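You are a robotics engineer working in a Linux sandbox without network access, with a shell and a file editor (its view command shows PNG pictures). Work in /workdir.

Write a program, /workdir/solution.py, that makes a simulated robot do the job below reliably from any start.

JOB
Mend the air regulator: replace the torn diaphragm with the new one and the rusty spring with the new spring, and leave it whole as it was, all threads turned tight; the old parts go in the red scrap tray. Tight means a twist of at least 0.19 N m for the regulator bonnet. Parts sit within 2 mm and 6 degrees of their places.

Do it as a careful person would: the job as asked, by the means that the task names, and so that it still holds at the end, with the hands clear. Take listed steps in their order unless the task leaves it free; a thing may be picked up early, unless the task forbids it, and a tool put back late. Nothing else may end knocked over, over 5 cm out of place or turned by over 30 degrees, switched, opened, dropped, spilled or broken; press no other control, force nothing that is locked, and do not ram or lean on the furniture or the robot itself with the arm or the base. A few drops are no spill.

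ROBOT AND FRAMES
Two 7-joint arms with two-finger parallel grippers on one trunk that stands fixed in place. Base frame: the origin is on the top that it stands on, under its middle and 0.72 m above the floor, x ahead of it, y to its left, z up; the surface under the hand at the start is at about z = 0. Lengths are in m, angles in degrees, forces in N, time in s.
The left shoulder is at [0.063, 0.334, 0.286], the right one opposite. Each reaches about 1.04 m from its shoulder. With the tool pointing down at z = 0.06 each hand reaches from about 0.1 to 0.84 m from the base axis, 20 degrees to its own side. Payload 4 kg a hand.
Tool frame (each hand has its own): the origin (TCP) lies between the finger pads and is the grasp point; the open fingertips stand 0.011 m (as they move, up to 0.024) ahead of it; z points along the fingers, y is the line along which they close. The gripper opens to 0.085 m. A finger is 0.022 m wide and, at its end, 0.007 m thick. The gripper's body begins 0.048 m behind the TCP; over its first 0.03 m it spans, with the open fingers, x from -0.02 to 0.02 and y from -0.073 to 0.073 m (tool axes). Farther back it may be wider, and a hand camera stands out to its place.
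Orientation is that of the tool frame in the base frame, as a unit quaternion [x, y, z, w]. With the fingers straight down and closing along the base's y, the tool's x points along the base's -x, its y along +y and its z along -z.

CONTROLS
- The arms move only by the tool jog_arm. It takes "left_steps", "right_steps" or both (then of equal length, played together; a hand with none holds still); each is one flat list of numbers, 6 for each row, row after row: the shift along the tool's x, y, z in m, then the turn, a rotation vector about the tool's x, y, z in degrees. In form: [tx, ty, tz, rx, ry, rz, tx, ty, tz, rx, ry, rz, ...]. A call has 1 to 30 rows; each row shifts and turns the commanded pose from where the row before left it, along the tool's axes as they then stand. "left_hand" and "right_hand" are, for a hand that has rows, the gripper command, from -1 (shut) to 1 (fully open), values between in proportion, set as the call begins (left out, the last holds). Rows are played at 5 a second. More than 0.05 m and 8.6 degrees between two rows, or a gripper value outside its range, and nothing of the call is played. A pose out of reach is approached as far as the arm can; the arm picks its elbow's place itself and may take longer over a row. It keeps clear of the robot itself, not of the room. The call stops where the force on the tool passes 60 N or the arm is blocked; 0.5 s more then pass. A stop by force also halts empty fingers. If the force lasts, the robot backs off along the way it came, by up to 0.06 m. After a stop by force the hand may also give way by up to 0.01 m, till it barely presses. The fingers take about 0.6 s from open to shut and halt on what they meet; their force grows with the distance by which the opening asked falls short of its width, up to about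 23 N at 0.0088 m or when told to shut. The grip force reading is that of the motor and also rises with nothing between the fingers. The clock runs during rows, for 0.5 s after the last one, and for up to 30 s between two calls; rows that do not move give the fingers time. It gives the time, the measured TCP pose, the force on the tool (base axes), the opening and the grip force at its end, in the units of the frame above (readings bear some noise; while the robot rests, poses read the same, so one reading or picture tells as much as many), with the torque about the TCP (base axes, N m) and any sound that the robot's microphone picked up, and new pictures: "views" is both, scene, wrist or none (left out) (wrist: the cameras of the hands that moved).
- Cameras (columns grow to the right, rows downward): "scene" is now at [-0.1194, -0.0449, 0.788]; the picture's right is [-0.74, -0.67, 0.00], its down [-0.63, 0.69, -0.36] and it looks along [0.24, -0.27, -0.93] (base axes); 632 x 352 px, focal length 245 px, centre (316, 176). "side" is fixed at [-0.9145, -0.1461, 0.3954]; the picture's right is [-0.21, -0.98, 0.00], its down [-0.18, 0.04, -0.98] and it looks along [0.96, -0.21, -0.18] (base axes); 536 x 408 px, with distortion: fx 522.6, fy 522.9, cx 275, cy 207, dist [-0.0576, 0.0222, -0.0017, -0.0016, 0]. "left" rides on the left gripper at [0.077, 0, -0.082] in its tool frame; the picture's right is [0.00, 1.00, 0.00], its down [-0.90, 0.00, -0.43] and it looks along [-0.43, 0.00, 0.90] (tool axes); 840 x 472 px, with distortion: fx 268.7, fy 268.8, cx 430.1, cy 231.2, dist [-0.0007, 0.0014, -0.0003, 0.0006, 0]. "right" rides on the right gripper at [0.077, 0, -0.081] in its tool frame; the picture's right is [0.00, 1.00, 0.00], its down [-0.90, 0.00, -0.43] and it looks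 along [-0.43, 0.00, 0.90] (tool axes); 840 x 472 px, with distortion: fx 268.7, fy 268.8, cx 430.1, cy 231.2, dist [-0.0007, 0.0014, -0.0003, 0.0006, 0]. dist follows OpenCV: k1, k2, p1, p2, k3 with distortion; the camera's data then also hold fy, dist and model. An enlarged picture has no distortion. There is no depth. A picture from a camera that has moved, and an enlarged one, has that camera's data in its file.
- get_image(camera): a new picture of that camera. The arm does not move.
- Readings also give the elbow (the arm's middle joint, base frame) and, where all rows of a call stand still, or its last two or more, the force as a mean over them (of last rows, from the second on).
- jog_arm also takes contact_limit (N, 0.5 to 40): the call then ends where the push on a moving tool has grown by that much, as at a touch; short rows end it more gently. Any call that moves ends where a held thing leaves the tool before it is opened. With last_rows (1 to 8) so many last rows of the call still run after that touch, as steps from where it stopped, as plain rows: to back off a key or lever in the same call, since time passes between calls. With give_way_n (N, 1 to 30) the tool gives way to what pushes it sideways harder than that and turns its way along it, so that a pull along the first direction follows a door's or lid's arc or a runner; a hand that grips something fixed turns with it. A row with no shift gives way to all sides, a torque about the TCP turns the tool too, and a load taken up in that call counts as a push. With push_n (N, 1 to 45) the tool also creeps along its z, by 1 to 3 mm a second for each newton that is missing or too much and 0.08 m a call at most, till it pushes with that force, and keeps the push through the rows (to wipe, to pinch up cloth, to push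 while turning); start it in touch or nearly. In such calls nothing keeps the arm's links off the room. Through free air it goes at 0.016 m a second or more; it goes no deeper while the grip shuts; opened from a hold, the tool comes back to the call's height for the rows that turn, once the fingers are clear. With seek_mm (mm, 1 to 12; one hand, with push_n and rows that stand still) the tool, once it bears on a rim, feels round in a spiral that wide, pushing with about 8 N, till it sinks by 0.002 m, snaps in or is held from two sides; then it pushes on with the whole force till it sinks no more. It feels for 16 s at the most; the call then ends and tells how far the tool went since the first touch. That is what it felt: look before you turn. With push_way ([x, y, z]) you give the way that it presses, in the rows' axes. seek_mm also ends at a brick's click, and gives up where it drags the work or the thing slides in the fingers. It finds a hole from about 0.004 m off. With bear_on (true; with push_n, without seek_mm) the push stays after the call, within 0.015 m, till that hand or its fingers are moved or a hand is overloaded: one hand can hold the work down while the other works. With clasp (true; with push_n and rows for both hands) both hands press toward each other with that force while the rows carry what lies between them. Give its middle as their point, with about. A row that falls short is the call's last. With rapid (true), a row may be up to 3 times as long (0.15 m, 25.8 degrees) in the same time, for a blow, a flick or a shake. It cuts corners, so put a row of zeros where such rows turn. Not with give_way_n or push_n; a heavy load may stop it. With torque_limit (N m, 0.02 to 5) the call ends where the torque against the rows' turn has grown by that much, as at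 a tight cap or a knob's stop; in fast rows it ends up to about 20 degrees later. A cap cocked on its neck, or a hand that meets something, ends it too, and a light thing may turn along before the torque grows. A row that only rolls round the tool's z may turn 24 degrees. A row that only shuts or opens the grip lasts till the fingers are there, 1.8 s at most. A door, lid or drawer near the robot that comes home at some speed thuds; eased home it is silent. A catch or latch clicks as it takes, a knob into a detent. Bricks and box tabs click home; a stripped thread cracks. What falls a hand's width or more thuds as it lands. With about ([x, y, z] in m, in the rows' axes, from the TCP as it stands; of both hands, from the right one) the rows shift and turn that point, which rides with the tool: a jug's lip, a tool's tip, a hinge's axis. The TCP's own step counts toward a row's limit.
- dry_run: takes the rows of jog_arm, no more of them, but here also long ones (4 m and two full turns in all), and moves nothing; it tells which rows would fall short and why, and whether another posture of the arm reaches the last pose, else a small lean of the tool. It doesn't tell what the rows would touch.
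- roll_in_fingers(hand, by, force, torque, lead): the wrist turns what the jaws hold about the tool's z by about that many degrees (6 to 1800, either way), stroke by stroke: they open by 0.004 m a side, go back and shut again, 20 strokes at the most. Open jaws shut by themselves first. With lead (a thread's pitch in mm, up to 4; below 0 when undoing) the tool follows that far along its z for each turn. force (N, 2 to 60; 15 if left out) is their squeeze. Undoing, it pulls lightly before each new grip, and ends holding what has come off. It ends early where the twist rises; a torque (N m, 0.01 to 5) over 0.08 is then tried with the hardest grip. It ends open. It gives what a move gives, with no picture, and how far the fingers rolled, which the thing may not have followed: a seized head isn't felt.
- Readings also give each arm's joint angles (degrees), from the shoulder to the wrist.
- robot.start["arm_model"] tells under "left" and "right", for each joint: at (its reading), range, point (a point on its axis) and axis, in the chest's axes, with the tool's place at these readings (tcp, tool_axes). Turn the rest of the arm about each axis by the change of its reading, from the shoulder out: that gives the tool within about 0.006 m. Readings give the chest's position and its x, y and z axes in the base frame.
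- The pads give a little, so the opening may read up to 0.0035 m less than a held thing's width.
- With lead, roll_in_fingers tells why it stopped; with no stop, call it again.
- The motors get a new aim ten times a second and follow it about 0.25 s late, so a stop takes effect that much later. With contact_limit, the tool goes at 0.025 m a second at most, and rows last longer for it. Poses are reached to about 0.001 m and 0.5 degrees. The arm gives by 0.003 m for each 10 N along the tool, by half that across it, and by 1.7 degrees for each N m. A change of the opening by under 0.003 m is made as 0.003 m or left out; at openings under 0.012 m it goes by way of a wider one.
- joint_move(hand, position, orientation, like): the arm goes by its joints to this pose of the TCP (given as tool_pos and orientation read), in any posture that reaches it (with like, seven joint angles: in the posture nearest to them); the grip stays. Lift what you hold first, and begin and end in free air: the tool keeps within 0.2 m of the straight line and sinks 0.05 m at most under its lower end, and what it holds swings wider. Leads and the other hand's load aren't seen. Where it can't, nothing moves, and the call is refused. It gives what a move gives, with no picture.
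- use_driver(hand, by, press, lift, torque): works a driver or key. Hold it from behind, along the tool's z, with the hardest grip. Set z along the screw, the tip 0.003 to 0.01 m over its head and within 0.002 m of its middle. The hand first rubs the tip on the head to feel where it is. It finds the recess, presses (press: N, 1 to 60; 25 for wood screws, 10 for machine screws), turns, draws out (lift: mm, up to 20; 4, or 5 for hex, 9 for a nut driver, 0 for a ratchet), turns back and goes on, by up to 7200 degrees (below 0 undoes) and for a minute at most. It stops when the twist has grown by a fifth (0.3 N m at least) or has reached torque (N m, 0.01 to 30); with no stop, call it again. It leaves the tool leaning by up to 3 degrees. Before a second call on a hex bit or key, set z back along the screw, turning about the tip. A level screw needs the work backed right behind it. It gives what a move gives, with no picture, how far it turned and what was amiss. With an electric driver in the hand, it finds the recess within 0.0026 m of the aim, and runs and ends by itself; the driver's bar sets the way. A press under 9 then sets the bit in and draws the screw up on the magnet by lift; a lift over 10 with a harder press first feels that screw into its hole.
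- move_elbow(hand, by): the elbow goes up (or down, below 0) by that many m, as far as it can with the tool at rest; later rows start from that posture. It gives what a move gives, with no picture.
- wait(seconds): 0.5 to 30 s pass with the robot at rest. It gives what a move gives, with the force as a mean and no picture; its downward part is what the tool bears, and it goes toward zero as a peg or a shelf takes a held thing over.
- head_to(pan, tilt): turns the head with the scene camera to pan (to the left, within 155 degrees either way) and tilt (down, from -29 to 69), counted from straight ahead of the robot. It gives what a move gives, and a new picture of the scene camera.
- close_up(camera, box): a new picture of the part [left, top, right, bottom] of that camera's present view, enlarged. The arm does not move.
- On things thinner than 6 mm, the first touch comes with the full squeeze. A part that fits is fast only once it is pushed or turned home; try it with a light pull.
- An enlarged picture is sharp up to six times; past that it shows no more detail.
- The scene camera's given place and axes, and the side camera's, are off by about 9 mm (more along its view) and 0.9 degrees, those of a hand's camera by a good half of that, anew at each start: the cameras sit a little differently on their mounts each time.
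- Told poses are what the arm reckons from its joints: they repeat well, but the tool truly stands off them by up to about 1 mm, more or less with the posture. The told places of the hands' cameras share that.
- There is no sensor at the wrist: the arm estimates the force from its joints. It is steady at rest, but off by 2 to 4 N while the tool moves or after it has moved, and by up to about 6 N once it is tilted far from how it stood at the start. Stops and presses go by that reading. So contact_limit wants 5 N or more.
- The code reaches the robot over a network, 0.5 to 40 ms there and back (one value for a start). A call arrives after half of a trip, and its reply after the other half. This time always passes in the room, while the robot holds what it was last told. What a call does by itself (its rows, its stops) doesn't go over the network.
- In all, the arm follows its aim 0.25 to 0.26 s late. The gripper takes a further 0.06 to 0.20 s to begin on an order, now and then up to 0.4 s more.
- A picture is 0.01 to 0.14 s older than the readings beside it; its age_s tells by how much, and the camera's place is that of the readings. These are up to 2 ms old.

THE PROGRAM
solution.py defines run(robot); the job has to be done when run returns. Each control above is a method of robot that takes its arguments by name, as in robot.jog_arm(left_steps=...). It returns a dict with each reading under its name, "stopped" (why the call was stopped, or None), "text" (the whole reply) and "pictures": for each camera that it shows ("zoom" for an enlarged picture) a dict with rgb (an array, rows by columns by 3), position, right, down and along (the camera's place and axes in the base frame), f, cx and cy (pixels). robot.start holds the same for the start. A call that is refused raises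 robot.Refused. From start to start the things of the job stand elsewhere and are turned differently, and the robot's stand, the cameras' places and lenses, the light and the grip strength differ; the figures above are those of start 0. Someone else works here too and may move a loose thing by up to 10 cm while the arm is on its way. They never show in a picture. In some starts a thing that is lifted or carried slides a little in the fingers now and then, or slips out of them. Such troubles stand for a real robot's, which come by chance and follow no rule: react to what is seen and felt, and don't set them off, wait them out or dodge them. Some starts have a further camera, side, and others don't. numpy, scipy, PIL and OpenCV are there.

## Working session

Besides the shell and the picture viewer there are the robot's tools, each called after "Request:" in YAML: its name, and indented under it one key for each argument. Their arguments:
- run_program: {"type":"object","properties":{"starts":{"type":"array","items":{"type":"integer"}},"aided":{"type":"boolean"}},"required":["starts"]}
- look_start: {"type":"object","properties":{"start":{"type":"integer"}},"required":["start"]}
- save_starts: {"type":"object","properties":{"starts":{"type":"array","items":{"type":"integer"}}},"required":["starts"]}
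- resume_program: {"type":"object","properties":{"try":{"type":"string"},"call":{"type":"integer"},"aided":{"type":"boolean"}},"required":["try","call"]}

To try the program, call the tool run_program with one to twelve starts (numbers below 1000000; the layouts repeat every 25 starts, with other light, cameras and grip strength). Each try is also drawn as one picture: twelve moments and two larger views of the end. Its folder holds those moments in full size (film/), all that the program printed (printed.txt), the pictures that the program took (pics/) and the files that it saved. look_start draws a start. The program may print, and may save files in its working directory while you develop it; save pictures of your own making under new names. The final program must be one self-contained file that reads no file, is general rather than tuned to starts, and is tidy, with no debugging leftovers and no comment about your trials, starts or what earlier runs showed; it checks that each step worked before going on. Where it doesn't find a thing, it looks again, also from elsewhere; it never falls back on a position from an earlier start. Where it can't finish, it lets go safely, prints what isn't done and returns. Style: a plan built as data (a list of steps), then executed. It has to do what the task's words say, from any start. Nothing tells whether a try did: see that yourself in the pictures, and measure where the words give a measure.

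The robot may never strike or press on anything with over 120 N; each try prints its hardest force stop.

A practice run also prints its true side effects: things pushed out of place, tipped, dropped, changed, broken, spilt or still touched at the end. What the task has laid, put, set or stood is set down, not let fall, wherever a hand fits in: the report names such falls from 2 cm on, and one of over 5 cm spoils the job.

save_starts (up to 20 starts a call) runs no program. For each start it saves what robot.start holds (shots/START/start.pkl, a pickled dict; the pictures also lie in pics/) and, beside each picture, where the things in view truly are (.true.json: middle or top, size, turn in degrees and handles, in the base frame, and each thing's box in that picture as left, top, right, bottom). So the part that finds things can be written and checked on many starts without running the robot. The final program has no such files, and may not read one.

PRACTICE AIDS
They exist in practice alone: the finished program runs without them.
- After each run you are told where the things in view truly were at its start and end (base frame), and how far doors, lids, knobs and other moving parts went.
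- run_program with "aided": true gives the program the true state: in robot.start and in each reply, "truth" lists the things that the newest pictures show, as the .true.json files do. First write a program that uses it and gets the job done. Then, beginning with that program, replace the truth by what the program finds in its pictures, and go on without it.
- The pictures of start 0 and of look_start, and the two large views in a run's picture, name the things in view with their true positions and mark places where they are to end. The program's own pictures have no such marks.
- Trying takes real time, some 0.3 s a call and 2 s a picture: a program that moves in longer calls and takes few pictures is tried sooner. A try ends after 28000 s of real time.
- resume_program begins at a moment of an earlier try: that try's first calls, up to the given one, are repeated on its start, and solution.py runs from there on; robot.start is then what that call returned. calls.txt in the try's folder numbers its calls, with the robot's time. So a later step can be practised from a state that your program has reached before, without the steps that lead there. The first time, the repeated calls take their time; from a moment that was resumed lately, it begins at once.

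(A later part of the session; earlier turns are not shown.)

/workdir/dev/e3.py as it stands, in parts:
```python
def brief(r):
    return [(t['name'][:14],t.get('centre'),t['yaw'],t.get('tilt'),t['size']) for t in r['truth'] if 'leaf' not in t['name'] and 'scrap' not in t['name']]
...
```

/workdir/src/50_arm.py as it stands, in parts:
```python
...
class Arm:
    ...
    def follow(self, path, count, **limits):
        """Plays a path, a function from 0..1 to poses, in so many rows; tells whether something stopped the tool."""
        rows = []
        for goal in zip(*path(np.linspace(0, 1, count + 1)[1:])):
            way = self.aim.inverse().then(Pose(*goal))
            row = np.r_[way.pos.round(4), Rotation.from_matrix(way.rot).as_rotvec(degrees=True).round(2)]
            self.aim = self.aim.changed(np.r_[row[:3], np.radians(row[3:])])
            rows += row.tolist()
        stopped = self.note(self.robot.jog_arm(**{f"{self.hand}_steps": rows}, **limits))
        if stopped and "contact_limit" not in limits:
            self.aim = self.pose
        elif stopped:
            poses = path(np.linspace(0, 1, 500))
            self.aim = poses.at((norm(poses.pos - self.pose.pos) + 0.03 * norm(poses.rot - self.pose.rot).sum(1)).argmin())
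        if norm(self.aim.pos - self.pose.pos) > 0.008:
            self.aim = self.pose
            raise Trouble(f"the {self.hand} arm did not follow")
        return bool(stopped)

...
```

Request:
run_program:
  starts: [0,17,9,27,31,37,39,45]
  aided: true

```text
start 0: the program ran to its end; ended at 534 s after 313 calls; force stops 0; side effects: none; picture: runs/023_start0/film.png
truly, at the start (base frame, m): new diaphragm middle [0.167, -0.399, 0.009], turned -72.0 degrees; new spring middle [0.194, -0.158, 0.017], turned 166.0 degrees; regulator bonnet middle [0.095, -0.209, 0.094], turned -45.0 degrees; scrap top [0.287, -0.499, 0.004], turned -28.0 degrees; regulator leaflet middle [0.347, -0.06, 0.133], turned -30.0 degrees; red scrap tray middle [0.287, -0.499, 0.015], turned -28.0 degrees
truly, at the end (base frame, m): new diaphragm middle [0.096, -0.209, 0.072], turned -92.0 degrees; new spring middle [0.096, -0.209, 0.084], turned 177.0 degrees; regulator bonnet middle [0.095, -0.209, 0.095], turned -84.0 degrees; torn diaphragm middle [0.278, -0.517, 0.013], turned -66.0 degrees; rusty spring middle [0.306, -0.466, 0.021], turned 26.0 degrees; scrap top [0.287, -0.499, 0.004], turned -28.0 degrees; regulator leaflet middle [0.347, -0.06, 0.133], turned -30.0 degrees
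0 tiltNone @534
END regulator leaflet [0.347, -0.06, 0.133] z[0.0, 0.265] yaw-30.0 tilt0 @534
END red scrap tray [0.287, -0.499, 0.015] z[0.0, 0.03] yaw-28.0 tilt0 @529
END spring button [0.096, -0.209, 0.103] z[0.095, 0.111] yaw-45.0 tilt0 @427
END torn diaphragm [0.278, -0.517, 0.013] z[0.004, 0.022] yaw-66.0 tilt0 @321
END rusty spring [0.306, -0.466, 0.021] z[0.004, 0.038] yaw26.0 tilt0 @442

start 17: the program ran to its end; ended at 467 s after 260 calls; force stops 0; side effects: none; picture: runs/023_start17/film.png
truly, at the start (base frame, m): new diaphragm middle [0.163, -0.209, 0.009], turned -40.0 degrees; new spring middle [0.003, -0.259, 0.017], turned 97.0 degrees; regulator bonnet middle [0.025, -0.138, 0.094], turned -45.0 degrees; scrap top [0.225, -0.369, 0.004], turned -60.0 degrees; regulator leaflet middle [0.221, 0.061, 0.133], turned -33.0 degrees; red scrap tray middle [0.225, -0.369, 0.015], turned -60.0 degrees
truly, at the end (base frame, m): new diaphragm middle [0.025, -0.138, 0.072], turned -41.0 degrees; new spring middle [0.025, -0.139, 0.084], turned 46.0 degrees; regulator bonnet middle [0.025, -0.138, 0.098], turned 83.0 degrees; torn diaphragm middle [0.209, -0.38, 0.013], turned -75.0 degrees; rusty spring middle [0.261, -0.35, 0.021], turned -65.0 degrees; scrap top [0.225, -0.369, 0.004], turned -60.0 degrees; regulator leaflet middle [0.221, 0.061, 0.133], turned -33.0 degrees
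60.0 tiltNone @467
END regulator leaflet [0.221, 0.061, 0.133] z[0.0, 0.265] yaw-33.0 tilt0 @467
END red scrap tray [0.225, -0.369, 0.015] z[0.0, 0.03] yaw-60.0 tilt0 @463
END spring button [0.025, -0.138, 0.103] z[0.095, 0.111] yaw5.0 tilt0 @421
END torn diaphragm [0.209, -0.38, 0.013] z[0.004, 0.022] yaw-75.0 tilt0 @442
END rusty spring [0.261, -0.35, 0.021] z[0.004, 0.038] yaw-65.0 tilt0 @286

start 9: the program ran to its end; ended at 597 s after 344 calls; force stops 0; side effects: none; picture: runs/023_start9/film.png
truly, at the start (base frame, m): new diaphragm middle [0.225, -0.124, 0.009], turned 138.0 degrees; new spring middle [0.047, -0.088, 0.017], turned -168.0 degrees; regulator bonnet middle [0.08, -0.185, 0.094], turned 90.0 degrees; scrap top [0.113, 0.14, 0.004], turned 104.0 degrees
truly, at the end (base frame, m): new diaphragm middle [0.08, -0.185, 0.072], turned 139.0 degrees; new spring middle [0.081, -0.186, 0.084], turned -78.0 degrees; regulator bonnet middle [0.08, -0.185, 0.094], turned -69.0 degrees; torn diaphragm middle [0.09, 0.156, 0.013], turned -29.0 degrees; rusty spring middle [0.139, 0.125, 0.021], turned -48.0 degrees; scrap top [0.113, 0.14, 0.004], turned 104.0 degrees
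104.0 tiltNone @597
END red scrap tray [0.113, 0.14, 0.015] z[0.0, 0.03] yaw104.0 tilt0 @594
END regulator leaflet [-0.251, -0.162, 0.133] z[0.0, 0.265] yaw79.0 tilt0 @594
END spring button [0.08, -0.186, 0.103] z[0.095, 0.111] yaw-20.0 tilt0 @441
END torn diaphragm [0.09, 0.156, 0.013] z[0.004, 0.022] yaw-29.0 tilt0 @313
END rusty spring [0.139, 0.125, 0.021] z[0.004, 0.038] yaw-48.0 tilt0 @313

start 27: the program ran to its end; ended at 237 s after 128 calls; force stops 0; side effects: rg rusty is still touched; picture: runs/023_start27/film.png
truly, at the start (base frame, m): new diaphragm middle [0.223, -0.311, 0.009], turned 133.0 degrees; new spring middle [0.129, -0.13, 0.017], turned 3.0 degrees; regulator bonnet middle [0.095, -0.209, 0.094], turned -45.0 degrees; scrap top [0.343, -0.444, 0.004], turned -54.0 degrees; regulator leaflet middle [0.425, -0.129, 0.133], turned -26.0 degrees; red scrap tray middle [0.343, -0.444, 0.015], turned -54.0 degrees
truly, at the end (base frame, m): new diaphragm middle [0.223, -0.311, 0.009], turned 133.0 degrees; new spring middle [0.129, -0.13, 0.017], turned 3.0 degrees; spring button middle [0.155, 0.09, 0.008], turned -175.0 degrees; regulator bonnet middle [-0.105, -0.148, 0.037], turned 18.0 degrees; torn diaphragm middle [0.096, -0.209, 0.072], turned -45.0 degrees; rusty spring middle [0.244, -0.215, 0.193], turned -46.0 degrees; scrap top [0.343, -0.444, 0.004], turned -54.0 degrees; regulator leaflet middle [0.425, -0.129, 0.133], turned -26.0 degrees; red scrap tray middle [0.343, -0.444, 0.015], turned -54.0 degrees
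0 tiltNone @236
END regulator leaflet [0.425, -0.129, 0.133] z[0.0, 0.265] yaw-26.0 tilt0 @236
END red scrap tray [0.343, -0.444, 0.015] z[0.0, 0.03] yaw-54.0 tilt0 @236
END spring button [0.155, 0.09, 0.008] z[0.0, 0.016] yaw-175.0 tilt0 @226
END torn diaphragm [0.096, -0.209, 0.072] z[0.063, 0.081] yaw-45.0 tilt0 @236
END rusty spring [0.244, -0.215, 0.193] z[0.173, 0.214] yaw-46.0 tilt24 @236

start 31: the program crashed; ended at 196 s after 115 calls; force stops 0; side effects: rg bonnet is still touched; picture: runs/023_start31/film.png
truly, at the start (base frame, m): new diaphragm middle [0.164, -0.334, 0.009], turned 120.0 degrees; new spring middle [0.133, -0.155, 0.017], turned 180.0 degrees; regulator bonnet middle [0.095, -0.209, 0.094], turned -45.0 degrees; scrap top [0.302, -0.457, 0.004], turned -67.0 degrees; regulator leaflet middle [0.341, -0.124, 0.133], turned -52.0 degrees; red scrap tray middle [0.302, -0.457, 0.015], turned -67.0 degrees
truly, at the end (base frame, m): new diaphragm middle [0.164, -0.334, 0.009], turned 120.0 degrees; new spring middle [0.133, -0.155, 0.017], turned 180.0 degrees; spring button middle [0.214, -0.209, 0.008], turned -149.0 degrees; regulator bonnet middle [0.18, 0.185, 0.36], turned -19.0 degrees; torn diaphragm middle [0.096, -0.209, 0.075], turned -44.0 degrees; rusty spring middle [0.095, -0.207, 0.087], turned -45.0 degrees; scrap top [0.302, -0.457, 0.004], turned -67.0 degrees; red scrap tray middle [0.302, -0.457, 0.015], turned -67.0 degrees; regulator leaflet middle [0.342, -0.123, 0.133], turned -52.0 degrees
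                                                                                                                                                                                                                                                                                                                                                                                                                                                                                                                                                                                                                                                                                                                                        
Traceback (most recent call last):
  File "solution.py", line 1385, in run
    try: _run(Proxy(robot))
         ~~~~^^^^^^^^^^^^^^
  File "solution.py", line 1322, in run
    step(mechanic, *arguments)
    ~~~~^^^^^^^^^^^^^^^^^^^^^^
  File "solution.py", line 1208, in lay_aside
    self.put_down(part, *self.free_spots(part))
    ~~~~~~~~~~~~~^^^^^^^^^^^^^^^^^^^^^^^^^^^^^^
  File "solution.py", line 1198, in put_down
    _, arm, spot, *_ = self.bring(part, lambda arm, grasp: self.room.station(arm, part.shape, spots, grasp, {part}, costs=costs))
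                       ~~~~~~~~~~^^^^^^^^^^^^^^^^^^^^^^^^^^^^^^^^^^^^^^^^^^^^^^^^^^^^^^^^^^^^^^^^^^^^^^^^^^^^^^^^^^^^^^^^^^^^^^^^
  File "solution.py", line 1168, in bring
    arm = self.fetch(part, onward)
  File "solution.py", line 1152, in fetch
    arm = self.take(part, self.choose(part, onward))
                          ~~~~~~~~~~~^^^^^^^^^^^^^^
  File "solution.py", line 1382, in _choose
    s = _ch(self, part, *a, **k); print(f"  CHOOSE {part.name} {s.arm.hand} mark={s.mark:.2f} tilt={np.degrees(np.arctan2(-s.grasp.rot[2,0],-s.grasp.rot[2,2])):.0f}"); return s
  File "solution.py", line 1113, in choose
    place, best, best_mark = self.places[part], None, 0
                             ~~~~~~~~~~~^^^^^^
KeyError: Part(name='regulator bonnet', shape=Shape(profile=((0.0287, 0.0), (0.0287, 0.014), (0.0173, 0.0275), (0.0173, 0.058), (0.016, 0.06), (0.007, 0.06), (0.007, 0.065), (0.004, 0.065), (0.004, 0.073), (0.003, 0.074)), width=0.0343, tip=0.033, pinch=0.05, seat=0.057, entry=0.012, hover=0.068))

start 37: the program ran to its end; ended at 574 s after 315 calls; force stops 0; side effects: none; picture: runs/023_start37/film.png
truly, at the start (base frame, m): new diaphragm middle [0.097, 0.08, 0.009], turned -110.0 degrees; new spring middle [0.188, -0.056, 0.017], turned 113.0 degrees; regulator bonnet middle [0.03, -0.135, 0.094], turned 90.0 degrees; scrap top [0.062, 0.202, 0.004], turned 91.0 degrees
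truly, at the end (base frame, m): new diaphragm middle [0.03, -0.135, 0.072], turned -161.0 degrees; new spring middle [0.03, -0.134, 0.084], turned 103.0 degrees; regulator bonnet middle [0.03, -0.135, 0.094], turned 163.0 degrees; torn diaphragm middle [0.101, 0.223, 0.013], turned -110.0 degrees; rusty spring middle [0.061, 0.203, 0.021], turned -10.0 degrees; scrap top [0.062, 0.202, 0.004], turned 91.0 degrees
w91.0 tiltNone @574
END red scrap tray [0.062, 0.202, 0.015] z[0.0, 0.03] yaw91.0 tilt0 @561
END regulator leaflet [-0.21, 0.04, 0.133] z[0.0, 0.265] yaw99.0 tilt0 @561
END spring button [0.03, -0.135, 0.103] z[0.095, 0.111] yaw-111.0 tilt0 @438
END torn diaphragm [0.101, 0.223, 0.013] z[0.004, 0.022] yaw-110.0 tilt0 @324
END rusty spring [0.061, 0.203, 0.021] z[0.004, 0.038] yaw-10.0 tilt0 @324

start 39: the program ran to its end; ended at 462 s after 291 calls; force stops 0; side effects: none; picture: runs/023_start39/film.png
truly, at the start (base frame, m): new diaphragm middle [0.167, -0.324, 0.009], turned 171.0 degrees; new spring middle [0.036, -0.113, 0.017], turned -140.0 degrees; regulator bonnet middle [0.095, -0.209, 0.094], turned -45.0 degrees; scrap top [0.294, -0.453, 0.004], turned -42.0 degrees; regulator leaflet middle [0.31, -0.023, 0.133], turned -50.0 degrees; red scrap tray middle [0.294, -0.453, 0.015], turned -42.0 degrees
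truly, at the end (base frame, m): new diaphragm middle [0.095, -0.209, 0.072], turned 162.0 degrees; new spring middle [0.095, -0.208, 0.084], turned -47.0 degrees; spring button middle [0.095, -0.209, 0.103], turned -45.0 degrees; regulator bonnet middle [0.095, -0.209, 0.097], turned 86.0 degrees; torn diaphragm middle [0.28, -0.466, 0.013], turned -10.0 degrees; rusty spring middle [0.321, -0.422, 0.021], turned 11.0 degrees; scrap top [0.294, -0.453, 0.004], turned -42.0 degrees; regulator leaflet middle [0.31, -0.023, 0.133], turned -50.0 degrees
.0 tiltNone @462
END regulator leaflet [0.31, -0.023, 0.133] z[0.0, 0.265] yaw-50.0 tilt0 @462
END red scrap tray [0.294, -0.453, 0.015] z[0.0, 0.03] yaw-42.0 tilt0 @458
END spring button [0.095, -0.209, 0.103] z[0.095, 0.111] yaw-45.0 tilt0 @462
END torn diaphragm [0.28, -0.466, 0.013] z[0.004, 0.022] yaw-10.0 tilt0 @462
END rusty spring [0.321, -0.422, 0.021] z[0.004, 0.038] yaw11.0 tilt0 @462

start 45: the program ran to its end; ended at 624 s after 316 calls; force stops 0; side effects: none; picture: runs/023_start45/film.png
truly, at the start (base frame, m): new diaphragm middle [0.215, -0.032, 0.009], turned -159.0 degrees; new spring middle [0.117, 0.031, 0.017], turned -99.0 degrees; regulator bonnet middle [0.08, -0.085, 0.094], turned 90.0 degrees; scrap top [0.079, 0.167, 0.004], turned 64.0 degrees
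truly, at the end (base frame, m): new diaphragm middle [0.08, -0.085, 0.072], turned -59.0 degrees; new spring middle [0.08, -0.085, 0.084], turned -60.0 degrees; regulator bonnet middle [0.08, -0.085, 0.094], turned 167.0 degrees; torn diaphragm middle [0.046, 0.186, 0.013], turned -10.0 degrees; rusty spring middle [0.091, 0.141, 0.021], turned 40.0 degrees; scrap top [0.079, 0.167, 0.004], turned 64.0 degrees
w64.0 tiltNone @624
END red scrap tray [0.079, 0.167, 0.015] z[0.0, 0.03] yaw64.0 tilt0 @616
END regulator leaflet [-0.245, 0.079, 0.133] z[0.0, 0.265] yaw97.0 tilt0 @616
END spring button [0.08, -0.085, 0.103] z[0.095, 0.111] yaw-132.0 tilt0 @624
END torn diaphragm [0.046, 0.186, 0.013] z[0.004, 0.022] yaw-10.0 tilt0 @502
END rusty spring [0.091, 0.141, 0.021] z[0.004, 0.038] yaw40.0 tilt0 @624
```

```bash
cd /workdir; cat > dev/brief.sh <<'EOF'
#!/bin/bash
# brief.sh RUN : troubles, odd measures and stops
for d in runs/$1_start*; do echo "=== $d"; grep -E "Trouble|Not done|MOVED|  left |  off | NO |HELD.*tilt=([3-9]|[1-9][0-9])|STOP.*(torque|left the|blocked|passed|slip)|Error" $d/printed.txt | sed 's/jog_a //; s/cpu=.*//; s/truth=//' | cut -c1-${2:-200} | awk '/^  (left|off)/{printf "%s",$0; nl=1; next} {if(nl)print ""; nl=0; print} END{if(nl)print ""}'; done
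EOF
chmod +x dev/brief.sh; dev/brief.sh 023
```

```text
=== runs/023_start0
  M2 new spring sup=0.15 NO pos=[-0.18    0.0572 -0.0001] tilt=0.0 moved=[ 4.4 -0.4 -0.1] err=[-374.   215.2   -0.1] [0.194, -0.158, 0.017] z[0.0, 0.034] yaw166.0 tilt0 @27 
  M3 new spring sup=0.12 NO pos=[-0.2371  0.0222  0.    ] tilt=0.0 moved=[-2.7 -2.5  0. ] err=[-431.1  180.2    0. ] [0.194, -0.158, 0.017] z[0.0, 0.034] yaw166.0 tilt0 @27 
  left 0.0040  left 0.0019  off [0.7046 0.0418 0.7827]  left -0.0005  off [ 0.5774 -0.3412 -0.2092]  left 0.0006  off [ 0.1721 -0.6749  0.1697]  left 0.0053
  #306 522.0 l n12 {'torque_limit': 0.3} p=[ 0.0961 -0.2068  0.1179] yaw=67.2 tilt=20.4 F=[1.0, 1.0, -1.6] T=[-0.35, -0.17, 0.3] w=0.0349 g=22.4 STOP stopped in row 5 (left hand): the torque grew by t
=== runs/023_start17
  M1 new diaphragm sup=0.17 NO pos=[ 0.0017 -0.2679 -0.    ] tilt=0.0 moved=[ 1.9 -2.5 -0. ] err=[-161.3  -58.9   -0. ] [0.163, -0.209, 0.009] z[0.0, 0.018] yaw-40.0 tilt0 @29 
  left 0.0004  off [0.0958 0.2374 0.343 ]  left -0.0026  off [-0.0534 -1.0603 -0.5555]  left 0.0004  off [ 0.1173 -0.396  -0.0118]  left 0.0050
  #255 457.7 l n13 {'torque_limit': 0.3} p=[ 0.0252 -0.1377  0.1172] yaw=-128.9 tilt=0.3 F=[-1.6, -0.9, -0.5] T=[0.21, 0.01, -0.1] w=0.0349 g=31.4 STOP stopped in row 8 (left hand): the torque grew by
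=== runs/023_start27
  M1 new diaphragm sup=0.15 NO pos=[ 0.1233 -0.1321 -0.    ] tilt=0.0 moved=[-2.4  1.2 -0. ] err=[-99.7 178.9  -0. ] [0.223, -0.311, 0.009] z[0.0, 0.018] yaw133.0 tilt0 @40 
Trouble while trying to scrap the rusty spring: it found no way there; nothing moved.
Trouble while trying to scrap the rusty spring: it found no way there; nothing moved.
Trouble while trying to scrap the rusty spring: it found no way there; nothing moved.
Not done: scrap the rusty spring; scrap the torn diaphragm; fit the new diaphragm; fit the new spring; put the spring button back; screw the bonnet on tight; take the hands away.
=== runs/023_start31
  M1 new diaphragm sup=0.16 NO pos=[ 0.1283 -0.1564 -0.    ] tilt=0.0 moved=[-5.1 -0.5 -0. ] err=[-35.7 177.6  -0. ] [0.164, -0.334, 0.009] z[0.0, 0.018] yaw120.0 tilt0 @23 
  M2 new diaphragm sup=0.05 NO pos=[ 0.038  -0.2909  0.    ] tilt=0.0 moved=[-4.6 -1.1  0. ] err=[-126.    43.1    0. ] [0.164, -0.334, 0.009] z[0.0, 0.018] yaw120.0 tilt0 @23 
  #83 154.6 l n12 {} p=[ 0.0989 -0.2089  0.155 ] yaw=0.1 tilt=19.9 F=[-1.0, 0.8, -2.1] T=[-0.25, 0.04, 0.09] w=0.0075 g=23.7 STOP stopped in row 5 (left hand): the held thing left the tool; the comman
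  M6 regulator bonnet sup=0.05 NO pos=[ 0.0583 -0.2663 -0.    ] tilt=0.0 moved=[-2.5  8.3 -0. ] err=[ -61.7 -157.3 -166. ] [0.12, -0.109, 0.203] z[0.15, 0.256] yaw-16.0 tilt34 @157 
  M7 regulator bonnet sup=0.10 NO pos=[ 0.1984 -0.1962 -0.    ] tilt=0.0 moved=[-8.5  5.4 -0. ] err=[  78.4  -87.2 -166. ] [0.12, -0.109, 0.203] z[0.15, 0.256] yaw-16.0 tilt34 @157 
  M8 regulator bonnet sup=0.12 NO pos=[-0.1661  0.0536 -0.0001] tilt=0.0 moved=[ 6.4 -4.6 -0.1] err=[-286.1  162.6 -166.1] [0.12, -0.109, 0.203] z[0.15, 0.256] yaw-16.0 tilt34 @157 
  M9 regulator bonnet sup=0.06 NO pos=[ 0.1517 -0.1691  0.    ] tilt=0.0 moved=[4.3 3.4 0. ] err=[  47.7   -1.1 -166. ] [0.104, -0.168, 0.203] z[0.15, 0.256] yaw-16.0 tilt34 @160 
  M10 regulator bonnet sup=0.06 NO pos=[ 0.0658 -0.2706 -0.    ] tilt=0.0 moved=[-4.1  7.7 -0. ] err=[ -38.2 -102.6 -166. ] [0.104, -0.168, 0.203] z[0.15, 0.256] yaw-16.0 tilt34 @160 
  M11 regulator bonnet sup=0.10 NO pos=[ 0.0673 -0.1158  0.    ] tilt=0.0 moved=[-8.4  4.   0. ] err=[ -36.7   52.2 -166. ] [0.104, -0.168, 0.203] z[0.15, 0.256] yaw-16.0 tilt34 @160 
  M12 regulator bonnet sup=0.09 NO pos=[ 0.1931 -0.2045 -0.    ] tilt=0.0 moved=[-12.6   2.6  -0. ] err=[  89.1  -36.5 -166. ] [0.104, -0.168, 0.203] z[0.15, 0.256] yaw-16.0 tilt34 @160 
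  M13 regulator bonnet sup=0.09 NO pos=[-0.0546  0.1376 -0.    ] tilt=0.0 moved=[ 5.9 -0.5 -0. ] err=[-158.6  305.6 -166. ] [0.104, -0.168, 0.203] z[0.15, 0.256] yaw-16.0 tilt34 @160 
  M14 regulator bonnet sup=0.16 NO pos=[ 0.0274 -0.0564 -0.0001] tilt=0.0 moved=[12.4  4.4 -0.1] err=[-167.6  129.6 -132.1] [0.195, -0.186, 0.169] z[0.117, 0.221] yaw-3.0 tilt30 @165 
  M15 regulator bonnet sup=0.07 NO pos=[-0.0772 -0.2864  0.    ] tilt=0.0 moved=[-1.5  1.8  0. ] err=[-272.2 -100.4 -132. ] [0.195, -0.186, 0.169] z[0.117, 0.221] yaw-3.0 tilt30 @165 
  M16 regulator bonnet sup=0.06 NO pos=[ 0.0652  0.227  -0.0001] tilt=0.0 moved=[ 4.6 -2.  -0.1] err=[-129.8  413.  -132.1] [0.195, -0.186, 0.169] z[0.117, 0.221] yaw-3.0 tilt30 @165 
  M17 regulator bonnet sup=0.07 NO pos=[ 0.1779 -0.209  -0.0001] tilt=0.0 moved=[-10.1  -4.5  -0.1] err=[  -1.1 -393.  -322.6] [0.179, 0.184, 0.36] z[0.317, 0.402] yaw-19.0 tilt10 @183 
  M18 regulator bonnet sup=0.15 NO pos=[-0.0132 -0.0395 -0.    ] tilt=0.0 moved=[-2.2  0.5 -0. ] err=[-193.2 -223.5 -322.5] [0.18, 0.184, 0.36] z[0.317, 0.402] yaw-19.0 tilt10 @183 
  M19 regulator bonnet sup=0.07 NO pos=[ 0.1786 -0.2036 -0.0001] tilt=0.0 moved=[-8.8  2.4 -0.1] err=[  -0.4 -387.6 -322.6] [0.179, 0.184, 0.36] z[0.317, 0.402] yaw-19.0 tilt10 @183 
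  M20 regulator bonnet sup=0.15 NO pos=[-0.002  -0.0416 -0.    ] tilt=0.0 moved=[-3.3  4.4 -0. ] err=[-182.  -225.6 -322.5] [0.18, 0.184, 0.36] z[0.317, 0.402] yaw-19.0 tilt10 @183 
  M21 regulator bonnet sup=0.07 NO pos=[ 0.0946 -0.3769 -0.    ] tilt=0.0 moved=[ 0.3 -4.1 -0. ] err=[ -85.4 -561.9 -322.5] [0.18, 0.185, 0.36] z[0.317, 0.402] yaw-19.0 tilt9 @195 
  M22 regulator bonnet sup=0.12 NO pos=[ 0.013  -0.0609  0.    ] tilt=0.0 moved=[-6.2  2.3  0. ] err=[-167.  -245.9 -322.5] [0.18, 0.185, 0.36] z[0.317, 0.402] yaw-19.0 tilt9 @195 
  M23 regulator bonnet sup=0.09 NO pos=[ 0.0096 -0.3741 -0.    ] tilt=0.0 moved=[ 0.6  8.8 -0. ] err=[-170.4 -559.1 -322.5] [0.18, 0.185, 0.36] z[0.317, 0.402] yaw-19.0 tilt9 @195 
Trouble while trying to lay the bonnet aside: the regulator bonnet is not to be seen.
KeyError: Part(name='regulator bonnet', shape=Shape(profile=((0.0287, 0.0), (0.0287, 0.014), (0.0173, 0.0275), (0.0173, 0.058), (0.016, 0.06), (0.007, 0.06), (0.007, 0.065), (0.004, 0.065), (0.004, 0.
=== runs/023_start37
  M1 new diaphragm sup=0.10 NO pos=[ 0.0208 -0.0163  0.    ] tilt=0.0 moved=[-14.4  14.4   0. ] err=[-76.2 -96.3   0. ] [0.097, 0.08, 0.009] z[0.0, 0.018] yaw-110.0 tilt0 @39 
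  M2 new diaphragm sup=0.05 NO pos=[ 0.0572 -0.2713 -0.    ] tilt=0.0 moved=[-1.5 13.5 -0. ] err=[ -39.8 -351.3   -0. ] [0.097, 0.08, 0.009] z[0.0, 0.018] yaw-110.0 tilt0 @39 
  M3 new diaphragm sup=0.16 NO pos=[ 0.1952 -0.0584 -0.    ] tilt=0.0 moved=[ 2.7 -5.  -0. ] err=[  98.2 -138.4   -0. ] [0.097, 0.08, 0.009] z[0.0, 0.018] yaw-110.0 tilt0 @39 
  M5 new spring sup=0.12 NO pos=[ 0.0243 -0.017   0.    ] tilt=0.0 moved=[-13.2  14.8   0. ] err=[-163.7   39.     0. ] [0.188, -0.056, 0.017] z[0.0, 0.034] yaw113.0 tilt0 @39 
  M6 new spring sup=0.08 NO pos=[ 0.0623 -0.2768 -0.    ] tilt=0.0 moved=[ 5.4  3.8 -0. ] err=[-125.7 -220.8   -0. ] [0.188, -0.056, 0.017] z[0.0, 0.034] yaw113.0 tilt0 @39 
  left 0.0003  off [0.2169 0.529  0.329 ]  left -0.0004  off [-0.3838  0.5858 -0.2243]  left 0.0013  off [-0.3063  0.4829  0.2026]  left 0.0053
  #308 555.2 l n12 {'torque_limit': 0.3} p=[ 0.0286 -0.1339  0.1132] yaw=-33.1 tilt=0.6 F=[2.0, -0.3, -0.6] T=[0.04, 0.09, 0.07] w=0.034 g=32.0 STOP stopped in row 4 (left hand): the torque grew by th
=== runs/023_start39
  M1 new diaphragm sup=0.13 NO pos=[ 0.0421 -0.2877  0.    ] tilt=0.0 moved=[ 2.7 -3.4  0. ] err=[-124.9   36.3    0. ] [0.167, -0.324, 0.009] z[0.0, 0.018] yaw171.0 tilt0 @26 
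  M2 new diaphragm sup=0.18 NO pos=[ 0.0336 -0.1147  0.    ] tilt=0.0 moved=[1.6 1.4 0. ] err=[-133.4  209.3    0. ] [0.167, -0.324, 0.009] z[0.0, 0.018] yaw171.0 tilt0 @26 
  M3 new diaphragm sup=0.14 NO pos=[ 0.0187 -0.0221  0.    ] tilt=0.0 moved=[-2.3 16.2  0. ] err=[-148.3  301.9    0. ] [0.167, -0.324, 0.009] z[0.0, 0.018] yaw171.0 tilt0 @26 
  M4 new diaphragm sup=0.07 NO pos=[ 0.2075 -0.5143  0.    ] tilt=0.0 moved=[13.6 -1.1  0. ] err=[  40.5 -190.3    0. ] [0.167, -0.324, 0.009] z[0.0, 0.018] yaw171.0 tilt0 @26 
  M5 new diaphragm sup=0.16 NO pos=[-0.1706  0.0302 -0.0001] tilt=0.0 moved=[ 5.1 -5.4 -0.1] err=[-337.6  354.2   -0.1] [0.167, -0.324, 0.009] z[0.0, 0.018] yaw171.0 tilt0 @26 
  M6 new diaphragm sup=0.11 NO pos=[ 0.1021 -0.2978 -0.    ] tilt=0.0 moved=[ 8.2  7.1 -0. ] err=[-64.9  26.2  -0. ] [0.167, -0.324, 0.009] z[0.0, 0.018] yaw171.0 tilt0 @38 
  M21 new diaphragm sup=0.06 NO pos=[ 0.1661 -0.3236 -0.    ] tilt=0.0 moved=[ 0.7 -0.4 -0. ] err=[10.1 51.4 -0. ] [0.156, -0.375, 0.009] z[0.0, 0.018] yaw172.0 tilt0 @289 
Trouble while trying to fit the new diaphragm: the new diaphragm is not where it was.
  left 0.0003  off [0.1544 0.1394 0.8167]  left -0.0003  off [-0.5251  0.2147 -0.5988]  left 0.0012  off [-0.5866 -0.112   0.0592]  left 0.0052
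  #284 453.2 l n13 {'torque_limit': 0.3} p=[ 0.0967 -0.2086  0.1229] yaw=0.2 tilt=20.1 F=[1.8, 2.5, 1.2] T=[-0.27, 0.05, 0.28] w=0.0348 g=36.8 STOP stopped in row 13 (left hand): the torque grew by th
=== runs/023_start45
  M1 new diaphragm sup=0.17 NO pos=[ 0.1223  0.0359 -0.    ] tilt=0.0 moved=[ 3.1  1.6 -0. ] err=[-92.7  67.9  -0. ] [0.215, -0.032, 0.009] z[0.0, 0.018] yaw-159.0 tilt0 @24 
  M2 new diaphragm sup=0.04 NO pos=[ 0.0567 -0.2888 -0.    ] tilt=0.0 moved=[-2.1  0.8 -0. ] err=[-158.3 -256.8   -0. ] [0.215, -0.032, 0.009] z[0.0, 0.018] yaw-159.0 tilt0 @24 
  M3 new diaphragm sup=0.05 NO pos=[ 0.1786 -0.4185 -0.    ] tilt=0.0 moved=[ 0.1  3.2 -0. ] err=[ -36.4 -386.5   -0. ] [0.215, -0.032, 0.009] z[0.0, 0.018] yaw-159.0 tilt0 @24 
  M4 new diaphragm sup=0.06 NO pos=[0.0599 0.2905 0.    ] tilt=0.0 moved=[ 0.  -0.2  0. ] err=[-155.1  322.5    0. ] [0.215, -0.032, 0.009] z[0.0, 0.018] yaw-159.0 tilt0 @24 
  M5 new diaphragm sup=0.11 NO pos=[ 0.0212 -0.0256  0.    ] tilt=0.0 moved=[ 6.6 19.5  0. ] err=[-193.8    6.4    0. ] [0.215, -0.032, 0.009] z[0.0, 0.018] yaw-159.0 tilt0 @38 
  M6 new diaphragm sup=0.15 NO pos=[ 0.1167  0.0349 -0.    ] tilt=0.0 moved=[ 1.2 -0.  -0. ] err=[-98.3  66.9  -0. ] [0.215, -0.032, 0.009] z[0.0, 0.018] yaw-159.0 tilt0 @38 
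  M8 new spring sup=0.16 NO pos=[ 0.0116 -0.0262  0.    ] tilt=0.0 moved=[-6.5 19.1  0. ] err=[-105.4  -57.2    0. ] [0.117, 0.031, 0.017] z[0.0, 0.034] yaw-99.0 tilt0 @38 
  left 0.0007  off [-0.8093 -0.5684  0.931 ]  left 0.0001  off [ 0.0488 -0.151  -0.1847]
  M32 spring button sup=0.05 NO pos=[-0.0578 -0.1869 -0.0004] tilt=0.0 moved=[ 1.7 -1.4 -0. ] err=[ 1.2 -1.9 -0.4] [-0.059, -0.185, 0.008] z[0.0, 0.016] yaw-160.0 tilt0 @253 
Trouble while trying to put the spring button back: the spring button is not where it was.
  left 0.0008  off [-0.2283 -0.413  -0.062 ]  left 0.0054
  #311 611.6 l n12 {'torque_limit': 0.3} p=[ 0.0802 -0.0859  0.1161] yaw=-42.2 tilt=10.2 F=[0.5, 0.9, 0.7] T=[-0.21, 0.0, -0.09] w=0.0348 g=42.0 STOP stopped in row 3 (left hand): the torque grew by t
=== runs/023_start9
  M1 new diaphragm sup=0.08 NO pos=[ 0.0643 -0.2846  0.    ] tilt=0.0 moved=[-2.8  0.6  0. ] err=[-160.7 -160.6    0. ] [0.225, -0.124, 0.009] z[0.0, 0.018] yaw138.0 tilt0 @28 
  M2 new diaphragm sup=0.15 NO pos=[ 0.0397 -0.0814 -0.    ] tilt=0.0 moved=[-4.   3.1 -0. ] err=[-185.3   42.6   -0. ] [0.225, -0.124, 0.009] z[0.0, 0.018] yaw138.0 tilt0 @28 
  M4 new spring sup=0.08 NO pos=[ 0.0826 -0.2827 -0.    ] tilt=0.0 moved=[-0.6  7.6 -0. ] err=[  35.6 -194.7   -0. ] [0.047, -0.088, 0.017] z[0.0, 0.034] yaw-168.0 tilt0 @28 
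  left 0.0008  off [0.1192 0.1531 0.6924]  left 0.0092  left 0.0092  left -0.0033  off [ 0.1968 -0.5249 -2.1036]  left 0.0019  off [ 0.588  -0.8364  0.3651]
  #266 449.6 l n14 {} p=[ 0.2206 -0.3022  0.0983] yaw=80.1 tilt=19.8 F=[-4.3, -1.0, -1.9] T=[0.18, -0.43, 0.28] w=0.0 g=34.7 STOP stopped in row 9 (left hand): the held thing left the tool; the comman
Trouble while trying to screw the bonnet on tight: the regulator bonnet slipped from the fingers.
  left 0.0056
  #337 586.5 l n13 {'torque_limit': 0.3} p=[ 0.0811 -0.1816  0.116 ] yaw=72.7 tilt=20.1 F=[-1.4, 3.5, -1.3] T=[0.0, -0.18, 0.02] w=0.0349 g=44.9 STOP stopped in row 5 (left hand): the torque grew by t
```

```bash
cd /workdir && f() { cut -c1-${1:-250} | sed 's/jog_a //; s/\(left\|right\)_hand/h/; s/contact_limit/cl/; s/torque_limit/tl/; s/cpu=.*//'; }; echo S31; grep -B12 -A4 "held thing left" runs/023_start31/printed.txt | f; grep "^83\|^ *83" runs/023_start31/calls.txt | cut -c1-400; echo S9; grep -B6 -A22 "held thing left" runs/023_start9/printed.txt | f; echo S27; grep -B12 -A8 -m1 "Trouble" runs/023_start27/printed.txt | f
```

```text
S31
  #71 127.0 l n1 {'h': -1.0} p=[ 0.0986 -0.2089  0.12  ] yaw=0.1 tilt=20.1 F=[0.1, 1.3, -1.0] T=[-0.23, 0.0, 0.27] w=0.034 g=27.3
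  #72 130.1 l n13 {} p=[ 0.0954 -0.2057  0.1206] yaw=95.9 tilt=20.3 F=[0.2, -0.1, 0.9] T=[-0.18, 0.02, 0.24] w=0.034 g=27.2
  #73 131.2 l n1 {'h': 0.042} p=[ 0.0954 -0.2057  0.1205] yaw=95.9 tilt=20.3 F=[0.2, 0.1, 0.2] T=[-0.19, 0.0, 0.21] w=0.0445 g=0.0
  #74 134.3 l n13 {} p=[ 0.0983 -0.2085  0.1203] yaw=-0.0 tilt=19.9 F=[-1.4, 1.9, -0.8] T=[-0.38, -0.17, 0.33] w=0.0445 g=0.1
  #75 135.7 l n1 {'h': -1.0} p=[ 0.0982 -0.2088  0.1208] yaw=-0.0 tilt=19.9 F=[-1.3, 1.8, -1.3] T=[-0.32, -0.14, 0.27] w=0.0345 g=26.7
  #76 138.6 l n12 {} p=[ 0.0952 -0.2056  0.1212] yaw=96.0 tilt=20.3 F=[-0.1, 0.1, 0.6] T=[-0.23, -0.01, 0.24] w=0.0345 g=26.7
  #77 139.5 l n1 {'h': 0.042} p=[ 0.0952 -0.2056  0.1211] yaw=96.0 tilt=20.3 F=[0.1, 0.5, 0.7] T=[-0.22, -0.04, 0.23] w=0.0447 g=0.1
  #78 143.4 l n13 {} p=[ 0.0975 -0.2094  0.1221] yaw=-0.1 tilt=20.0 F=[-0.8, 0.6, -1.1] T=[-0.18, 0.07, 0.23] w=0.0447 g=0.0
  #79 145.6 l n1 {'h': -1.0} p=[ 0.098  -0.209   0.1215] yaw=-0.1 tilt=20.0 F=[-0.8, 0.8, -0.6] T=[-0.32, 0.04, 0.27] w=0.0348 g=26.9
  #80 148.5 l n12 {} p=[ 0.0955 -0.206   0.1218] yaw=96.0 tilt=20.3 F=[0.6, -0.3, -0.5] T=[-0.34, -0.04, 0.19] w=0.0348 g=27.2
  #81 150.2 l n6 {'cl': 7} p=[ 0.0952 -0.2057  0.1338] yaw=95.8 tilt=20.3 F=[0.9, -0.3, -2.4] T=[-0.18, 0.14, 0.05] w=0.0348 g=26.4
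  #82 153.3 l n13 {} p=[ 0.0986 -0.2082  0.1341] yaw=-0.1 tilt=20.1 F=[-1.8, 0.5, -1.9] T=[-0.15, -0.23, 0.17] w=0.0348 g=26.5
  #83 154.6 l n12 {} p=[ 0.0989 -0.2089  0.155 ] yaw=0.1 tilt=19.9 F=[-1.0, 0.8, -2.1] T=[-0.25, 0.04, 0.09] w=0.0075 g=23.7 STOP stopped in row 5 (left hand): the held thing left the tool; the commanded pose is now the measured o
Done: unscrew the bonnet.
  #84 157.4 joint l n1 {} p=[ 0.1002 -0.0864  0.2522] yaw=-39.7 tilt=-16.3 F=[1.1, 1.1, -2.3] T=[-0.51, -0.01, 0.08] w=0.0075 g=27.0 q=[91.4, 11.7, -3.2, 106.5, 17.4, 53.5, -64.2]
  M6 regulator bonnet sup=0.05 NO pos=[ 0.0583 -0.2663 -0.    ] tilt=0.0 moved=[-2.5  8.3 -0. ] err=[ -61.7 -157.3 -166. ] truth=[0.12, -0.109, 0.203] z[0.15, 0.256] yaw-16.0 tilt34 @157 
  M7 regulator bonnet sup=0.10 NO pos=[ 0.1984 -0.1962 -0.    ] tilt=0.0 moved=[-8.5  5.4 -0. ] err=[  78.4  -87.2 -166. ] truth=[0.12, -0.109, 0.203] z[0.15, 0.256] yaw-16.0 tilt34 @157 
83 154.6 s jog_arm
S9
  #259 438.9 joint r n1 {} p=[ 0.105  -0.6092  0.1736] yaw=161.6 tilt=-10.6 F=[-0.3, -0.2, 0.5] T=[0.24, -0.05, 0.09] w=0.0238 g=0.0 q=[-69.4, 12.0, 2.8, 122.3, 10.1, 52.4, -132.9]
  #260 440.3 joint l n1 {} p=[ 0.2208 -0.3029  0.1266] yaw=80.0 tilt=19.7 F=[-2.1, 2.2, -0.5] T=[-0.26, -0.27, 0.18] w=0.0443 g=0.0 q=[71.8, 44.3, 1.1, 78.1, -15.8, 41.2, -140.7]
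  M39 regulator bonnet sup=0.47 ok pos=[ 0.2202 -0.3056  0.0003] tilt=0.0 moved=[-0.1 -0.3  0.1] err=[0.2 0.4 0.3] truth=[0.22, -0.306, 0.037] z[0.0, 0.074] yaw-50.0 tilt0 @441 
  #263 442.7 l n2 {} p=[ 0.2207 -0.3025  0.1127] yaw=79.9 tilt=19.8 F=[-2.4, -0.3, 1.3] T=[0.16, -0.28, 0.33] w=0.0443 g=0.1
  #264 445.5 l n11 {'cl': 10} p=[ 0.2204 -0.3028  0.0588] yaw=79.9 tilt=19.8 F=[-3.7, -0.5, 0.1] T=[0.22, -0.36, 0.26] w=0.0443 g=0.2
  #265 447.1 l n1 {'h': -1.0} p=[ 0.2204 -0.3028  0.0587] yaw=79.9 tilt=19.8 F=[-3.9, -0.5, 0.8] T=[0.2, -0.36, 0.31] w=0.0346 g=44.0
  #266 449.6 l n14 {} p=[ 0.2206 -0.3022  0.0983] yaw=80.1 tilt=19.8 F=[-4.3, -1.0, -1.9] T=[0.18, -0.43, 0.28] w=0.0 g=34.7 STOP stopped in row 9 (left hand): the held thing left the tool; the commanded pose is now the measured o
  #267 451.3 joint r n1 {} p=[ 0.105  -0.6092  0.1736] yaw=161.6 tilt=-10.6 F=[-0.3, -0.1, 0.5] T=[0.24, -0.06, 0.08] w=0.0238 g=0.1 q=[-69.4, 12.0, 2.8, 122.3, 10.1, 52.4, -132.9]
  #268 456.8 joint l n1 {} p=[ 0.2198 -0.1871  0.252 ] yaw=-39.7 tilt=-16.3 F=[-2.8, 0.1, -2.6] T=[-0.04, -0.56, 0.1] w=0.0 g=35.0 q=[76.7, 25.2, -2.5, 86.8, 13.5, 55.8, -45.5]
  M40 regulator bonnet sup=0.47 ok pos=[ 0.223  -0.3107  0.    ] tilt=0.0 moved=[-1.6 -0.7  0. ] err=[ 0.  -0.7  0. ] truth=[0.223, -0.31, 0.037] z[0.0, 0.074] yaw-53.0 tilt0 @457 
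Trouble while trying to screw the bonnet on tight: the regulator bonnet slipped from the fingers.
  CHOOSE regulator bonnet left mark=0.82 tilt=20
  #271 458.8 l n1 {'h': 0.042} p=[ 0.2198 -0.1871  0.2519] yaw=-39.7 tilt=-16.3 F=[-2.8, 0.2, -2.7] T=[-0.06, -0.56, 0.08] w=0.0439 g=0.0
  #272 459.6 joint r n1 {} p=[ 0.105  -0.6092  0.1736] yaw=161.6 tilt=-10.6 F=[-0.4, -0.1, 0.6] T=[0.24, -0.08, 0.08] w=0.0238 g=0.0 q=[-69.4, 12.0, 2.8, 122.3, 10.1, 52.4, -132.9]
  #273 462.2 joint l n1 {} p=[ 0.226  -0.3096  0.1262] yaw=20.0 tilt=19.8 F=[-2.1, 1.8, -0.8] T=[-0.13, -0.11, 0.15] w=0.0439 g=0.1 q=[65.6, 58.3, -1.8, 48.3, -18.9, 75.4, -81.5]
  M41 regulator bonnet sup=0.52 ok pos=[ 0.223  -0.3103  0.0001] tilt=0.0 moved=[-0.   0.4  0.1] err=[-0.  -0.3  0.1] truth=[0.223, -0.31, 0.037] z[0.0, 0.074] yaw-53.0 tilt0 @463 
  #276 464.6 l n2 {} p=[ 0.2261 -0.3097  0.1131] yaw=19.9 tilt=19.8 F=[-2.3, -0.5, 1.3] T=[0.16, -0.43, 0.09] w=0.0439 g=0.2
  #277 467.3 l n11 {'cl': 10} p=[ 0.2257 -0.3093  0.0582] yaw=20.0 tilt=19.8 F=[-0.7, -1.6, 0.6] T=[0.4, -0.06, 0.11] w=0.0439 g=0.1
  #278 469.2 l n1 {'h': -1.0} p=[ 0.2259 -0.3093  0.0585] yaw=20.0 tilt=19.8 F=[-1.2, -2.1, 0.5] T=[0.4, -0.11, 0.14] w=0.0338 g=44.9
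  #279 472.5 l n14 {} p=[ 0.226  -0.3093  0.1269] yaw=20.0 tilt=19.8 F=[-2.5, 0.9, -5.1] T=[-0.13, -0.03, -0.06] w=0.0338 g=44.9
  #280 473.4 joint r n1 {} p=[ 0.105  -0.6092  0.1736] yaw=161.6 tilt=-10.6 F=[-0.4, -0.2, 0.5] T=[0.25, -0.08, 0.08] w=0.0238 g=0.1 q=[-69.4, 12.0, 2.8, 122.3, 10.1, 52.4, -132.9]
  #281 475.8 joint l n1 {} p=[ 0.1514 -0.115   0.2539] yaw=3.9 tilt=18.8 F=[-2.8, -0.8, -3.6] T=[0.2, -0.31, -0.2] w=0.0338 g=45.2 q=[65.4, 30.9, -3.8, 78.2, -14.0, 83.5, -70.9]
  #282 477.4 joint l n1 {} p=[ 0.0827 -0.1852  0.1831] yaw=0.0 tilt=19.7 F=[-1.8, 1.4, -1.2] T=[-0.09, 0.02, 0.11] w=0.0338 g=45.1 q=[76.0, 36.8, 0.0, 81.3, -20.7, 68.0, -67.1]
  M42 regulator bonnet HELD sup=0.48 ok pos=[ 0.0807 -0.1851  0.1252] tilt=0.6 moved=[ 0.8 -0.   0.3] err=[0.4 0.1 0.2] truth=[0.08, -0.185, 0.162] z[0.125, 0.199] yaw-73.0 tilt0 @478 
  M43 regulator's neck sup=0.54 ok pos=[ 0.0796 -0.1852  0.0555] tilt=0.0 moved=[ 0.2 -0.2 -0.3] err=[-0.4 -0.2 -0.5] truth= 
  #286 480.1 l n2 {} p=[ 0.0826 -0.1846  0.1688] yaw=0.0 tilt=20.2 F=[-1.1, 0.0, 0.7] T=[0.13, -0.18, -0.03] w=0.0338 g=44.5
  #287 482.3 l n8 {'cl': 10} p=[ 0.0824 -0.1852  0.1325] yaw=0.0 tilt=20.1 F=[-3.4, 0.6, -0.3] T=[-0.03, -0.41, 0.11] w=0.0338 g=44.4
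  #288 483.0 l n1 {} p=[ 0.0826 -0.1853  0.1291] yaw=0.0 tilt=20.1 F=[-2.4, 0.4, -0.7] T=[0.15, -0.2, 0.16] w=0.0338 g=45.1
  #289 486.3 l n19 {'cl': 5} p=[ 0.0827 -0.1849  0.1202] yaw=0.0 tilt=20.0 F=[-3.6, 0.0, 0.1] T=[0.17, -0.54, 0.17] w=0.0338 g=44.8 STOP stopped in row 14 (left hand): the force on the tool changed by as much as was asked; the comman
S27
  M9 spring button sup=0.47 ok pos=[0.155  0.0905 0.0001] tilt=0.0 moved=[-0.1 -1.   0.1] err=[0.  0.5 0.1] truth=[0.155, 0.09, 0.008] z[0.0, 0.016] yaw-175.0 tilt0 @218 
Done: lay the spring button aside.
  CHOOSE rusty spring left mark=0.73 tilt=20
  #116 219.2 l n1 {'h': -0.256} p=[0.154  0.0858 0.0834] yaw=-100.2 tilt=19.7 F=[-1.1, -0.9, 1.4] T=[0.09, -0.22, -0.03] w=0.0327 g=0.2
  #117 222.2 joint l n1 {} p=[0.0939 0.1633 0.2971] yaw=-31.5 tilt=18.5 F=[0.9, 0.3, 0.2] T=[0.12, -0.07, 0.24] w=0.0327 g=0.0 q=[64.7, -6.3, 3.1, 117.5, -9.0, 85.0, -28.1]
  #118 225.2 joint l n1 {} p=[ 0.0985 -0.2079  0.1569] yaw=10.0 tilt=20.1 F=[1.4, -0.4, -0.1] T=[0.02, 0.18, 0.16] w=0.0327 g=0.1 q=[74.0, 39.9, -0.8, 81.0, -22.0, 63.0, -73.8]
  M10 rusty spring sup=0.48 ok pos=[ 0.0945 -0.209   0.0673] tilt=0.0 moved=[-0.6 -0.5  0.3] err=[-1.5  0.   0.3] truth=[0.096, -0.209, 0.084] z[0.067, 0.101] yaw-45.0 tilt0 @226 
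  #121 228.7 l n1 {} p=[ 0.0977 -0.2079  0.1478] yaw=9.9 tilt=20.1 F=[0.1, 0.8, 0.0] T=[-0.08, 0.03, 0.21] w=0.0327 g=0.1
  #122 231.0 l n9 {'cl': 10} p=[ 0.0979 -0.2079  0.1073] yaw=10.0 tilt=20.1 F=[2.0, 0.5, 2.2] T=[0.08, 0.19, 0.23] w=0.0327 g=0.0
  #123 231.9 l n1 {'h': -1.0} p=[ 0.0979 -0.2089  0.1078] yaw=10.0 tilt=20.1 F=[2.3, 0.2, 2.7] T=[0.16, 0.2, 0.15] w=0.0213 g=24.6
  #124 234.4 l n10 {} p=[ 0.0978 -0.2087  0.1575] yaw=10.0 tilt=20.1 F=[0.9, -0.3, -0.8] T=[-0.01, 0.34, 0.17] w=0.0213 g=24.5
  #125 236.3 joint l n1 {} p=[ 0.2415 -0.2072  0.2158] yaw=6.7 tilt=9.7 F=[-0.3, -0.5, 0.0] T=[0.19, -0.03, -0.05] w=0.0213 g=24.7 q=[62.3, 28.6, 0.1, 91.0, -23.3, 46.3, -53.0]
Trouble while trying to scrap the rusty spring: it found no way there; nothing moved.
Trouble while trying to scrap the rusty spring: it found no way there; nothing moved.
Trouble while trying to scrap the rusty spring: it found no way there; nothing moved.
Not done: scrap the rusty spring; scrap the torn diaphragm; fit the new diaphragm; fit the new spring; put the spring button back; screw the bonnet on tight; take the hands away.
END new diaphragm [0.223, -0.311, 0.009] z[0.0, 0.018] yaw133.0 tilt0 @236
END new spring [0.129, -0.13, 0.017] z[0.0, 0.034] yaw3.0 tilt0 @236
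END regulator bonnet [-0.105, -0.148, 0.037] z[0.0, 0.074] yaw18.0 tilt0 @236
END scrap [0.343, -0.444, 0.004] zNone yaw-54.0 tiltNone @236
END regulator leaflet [0.425, -0.129, 0.133] z[0.0, 0.265] yaw-26.0 tilt0 @236
```

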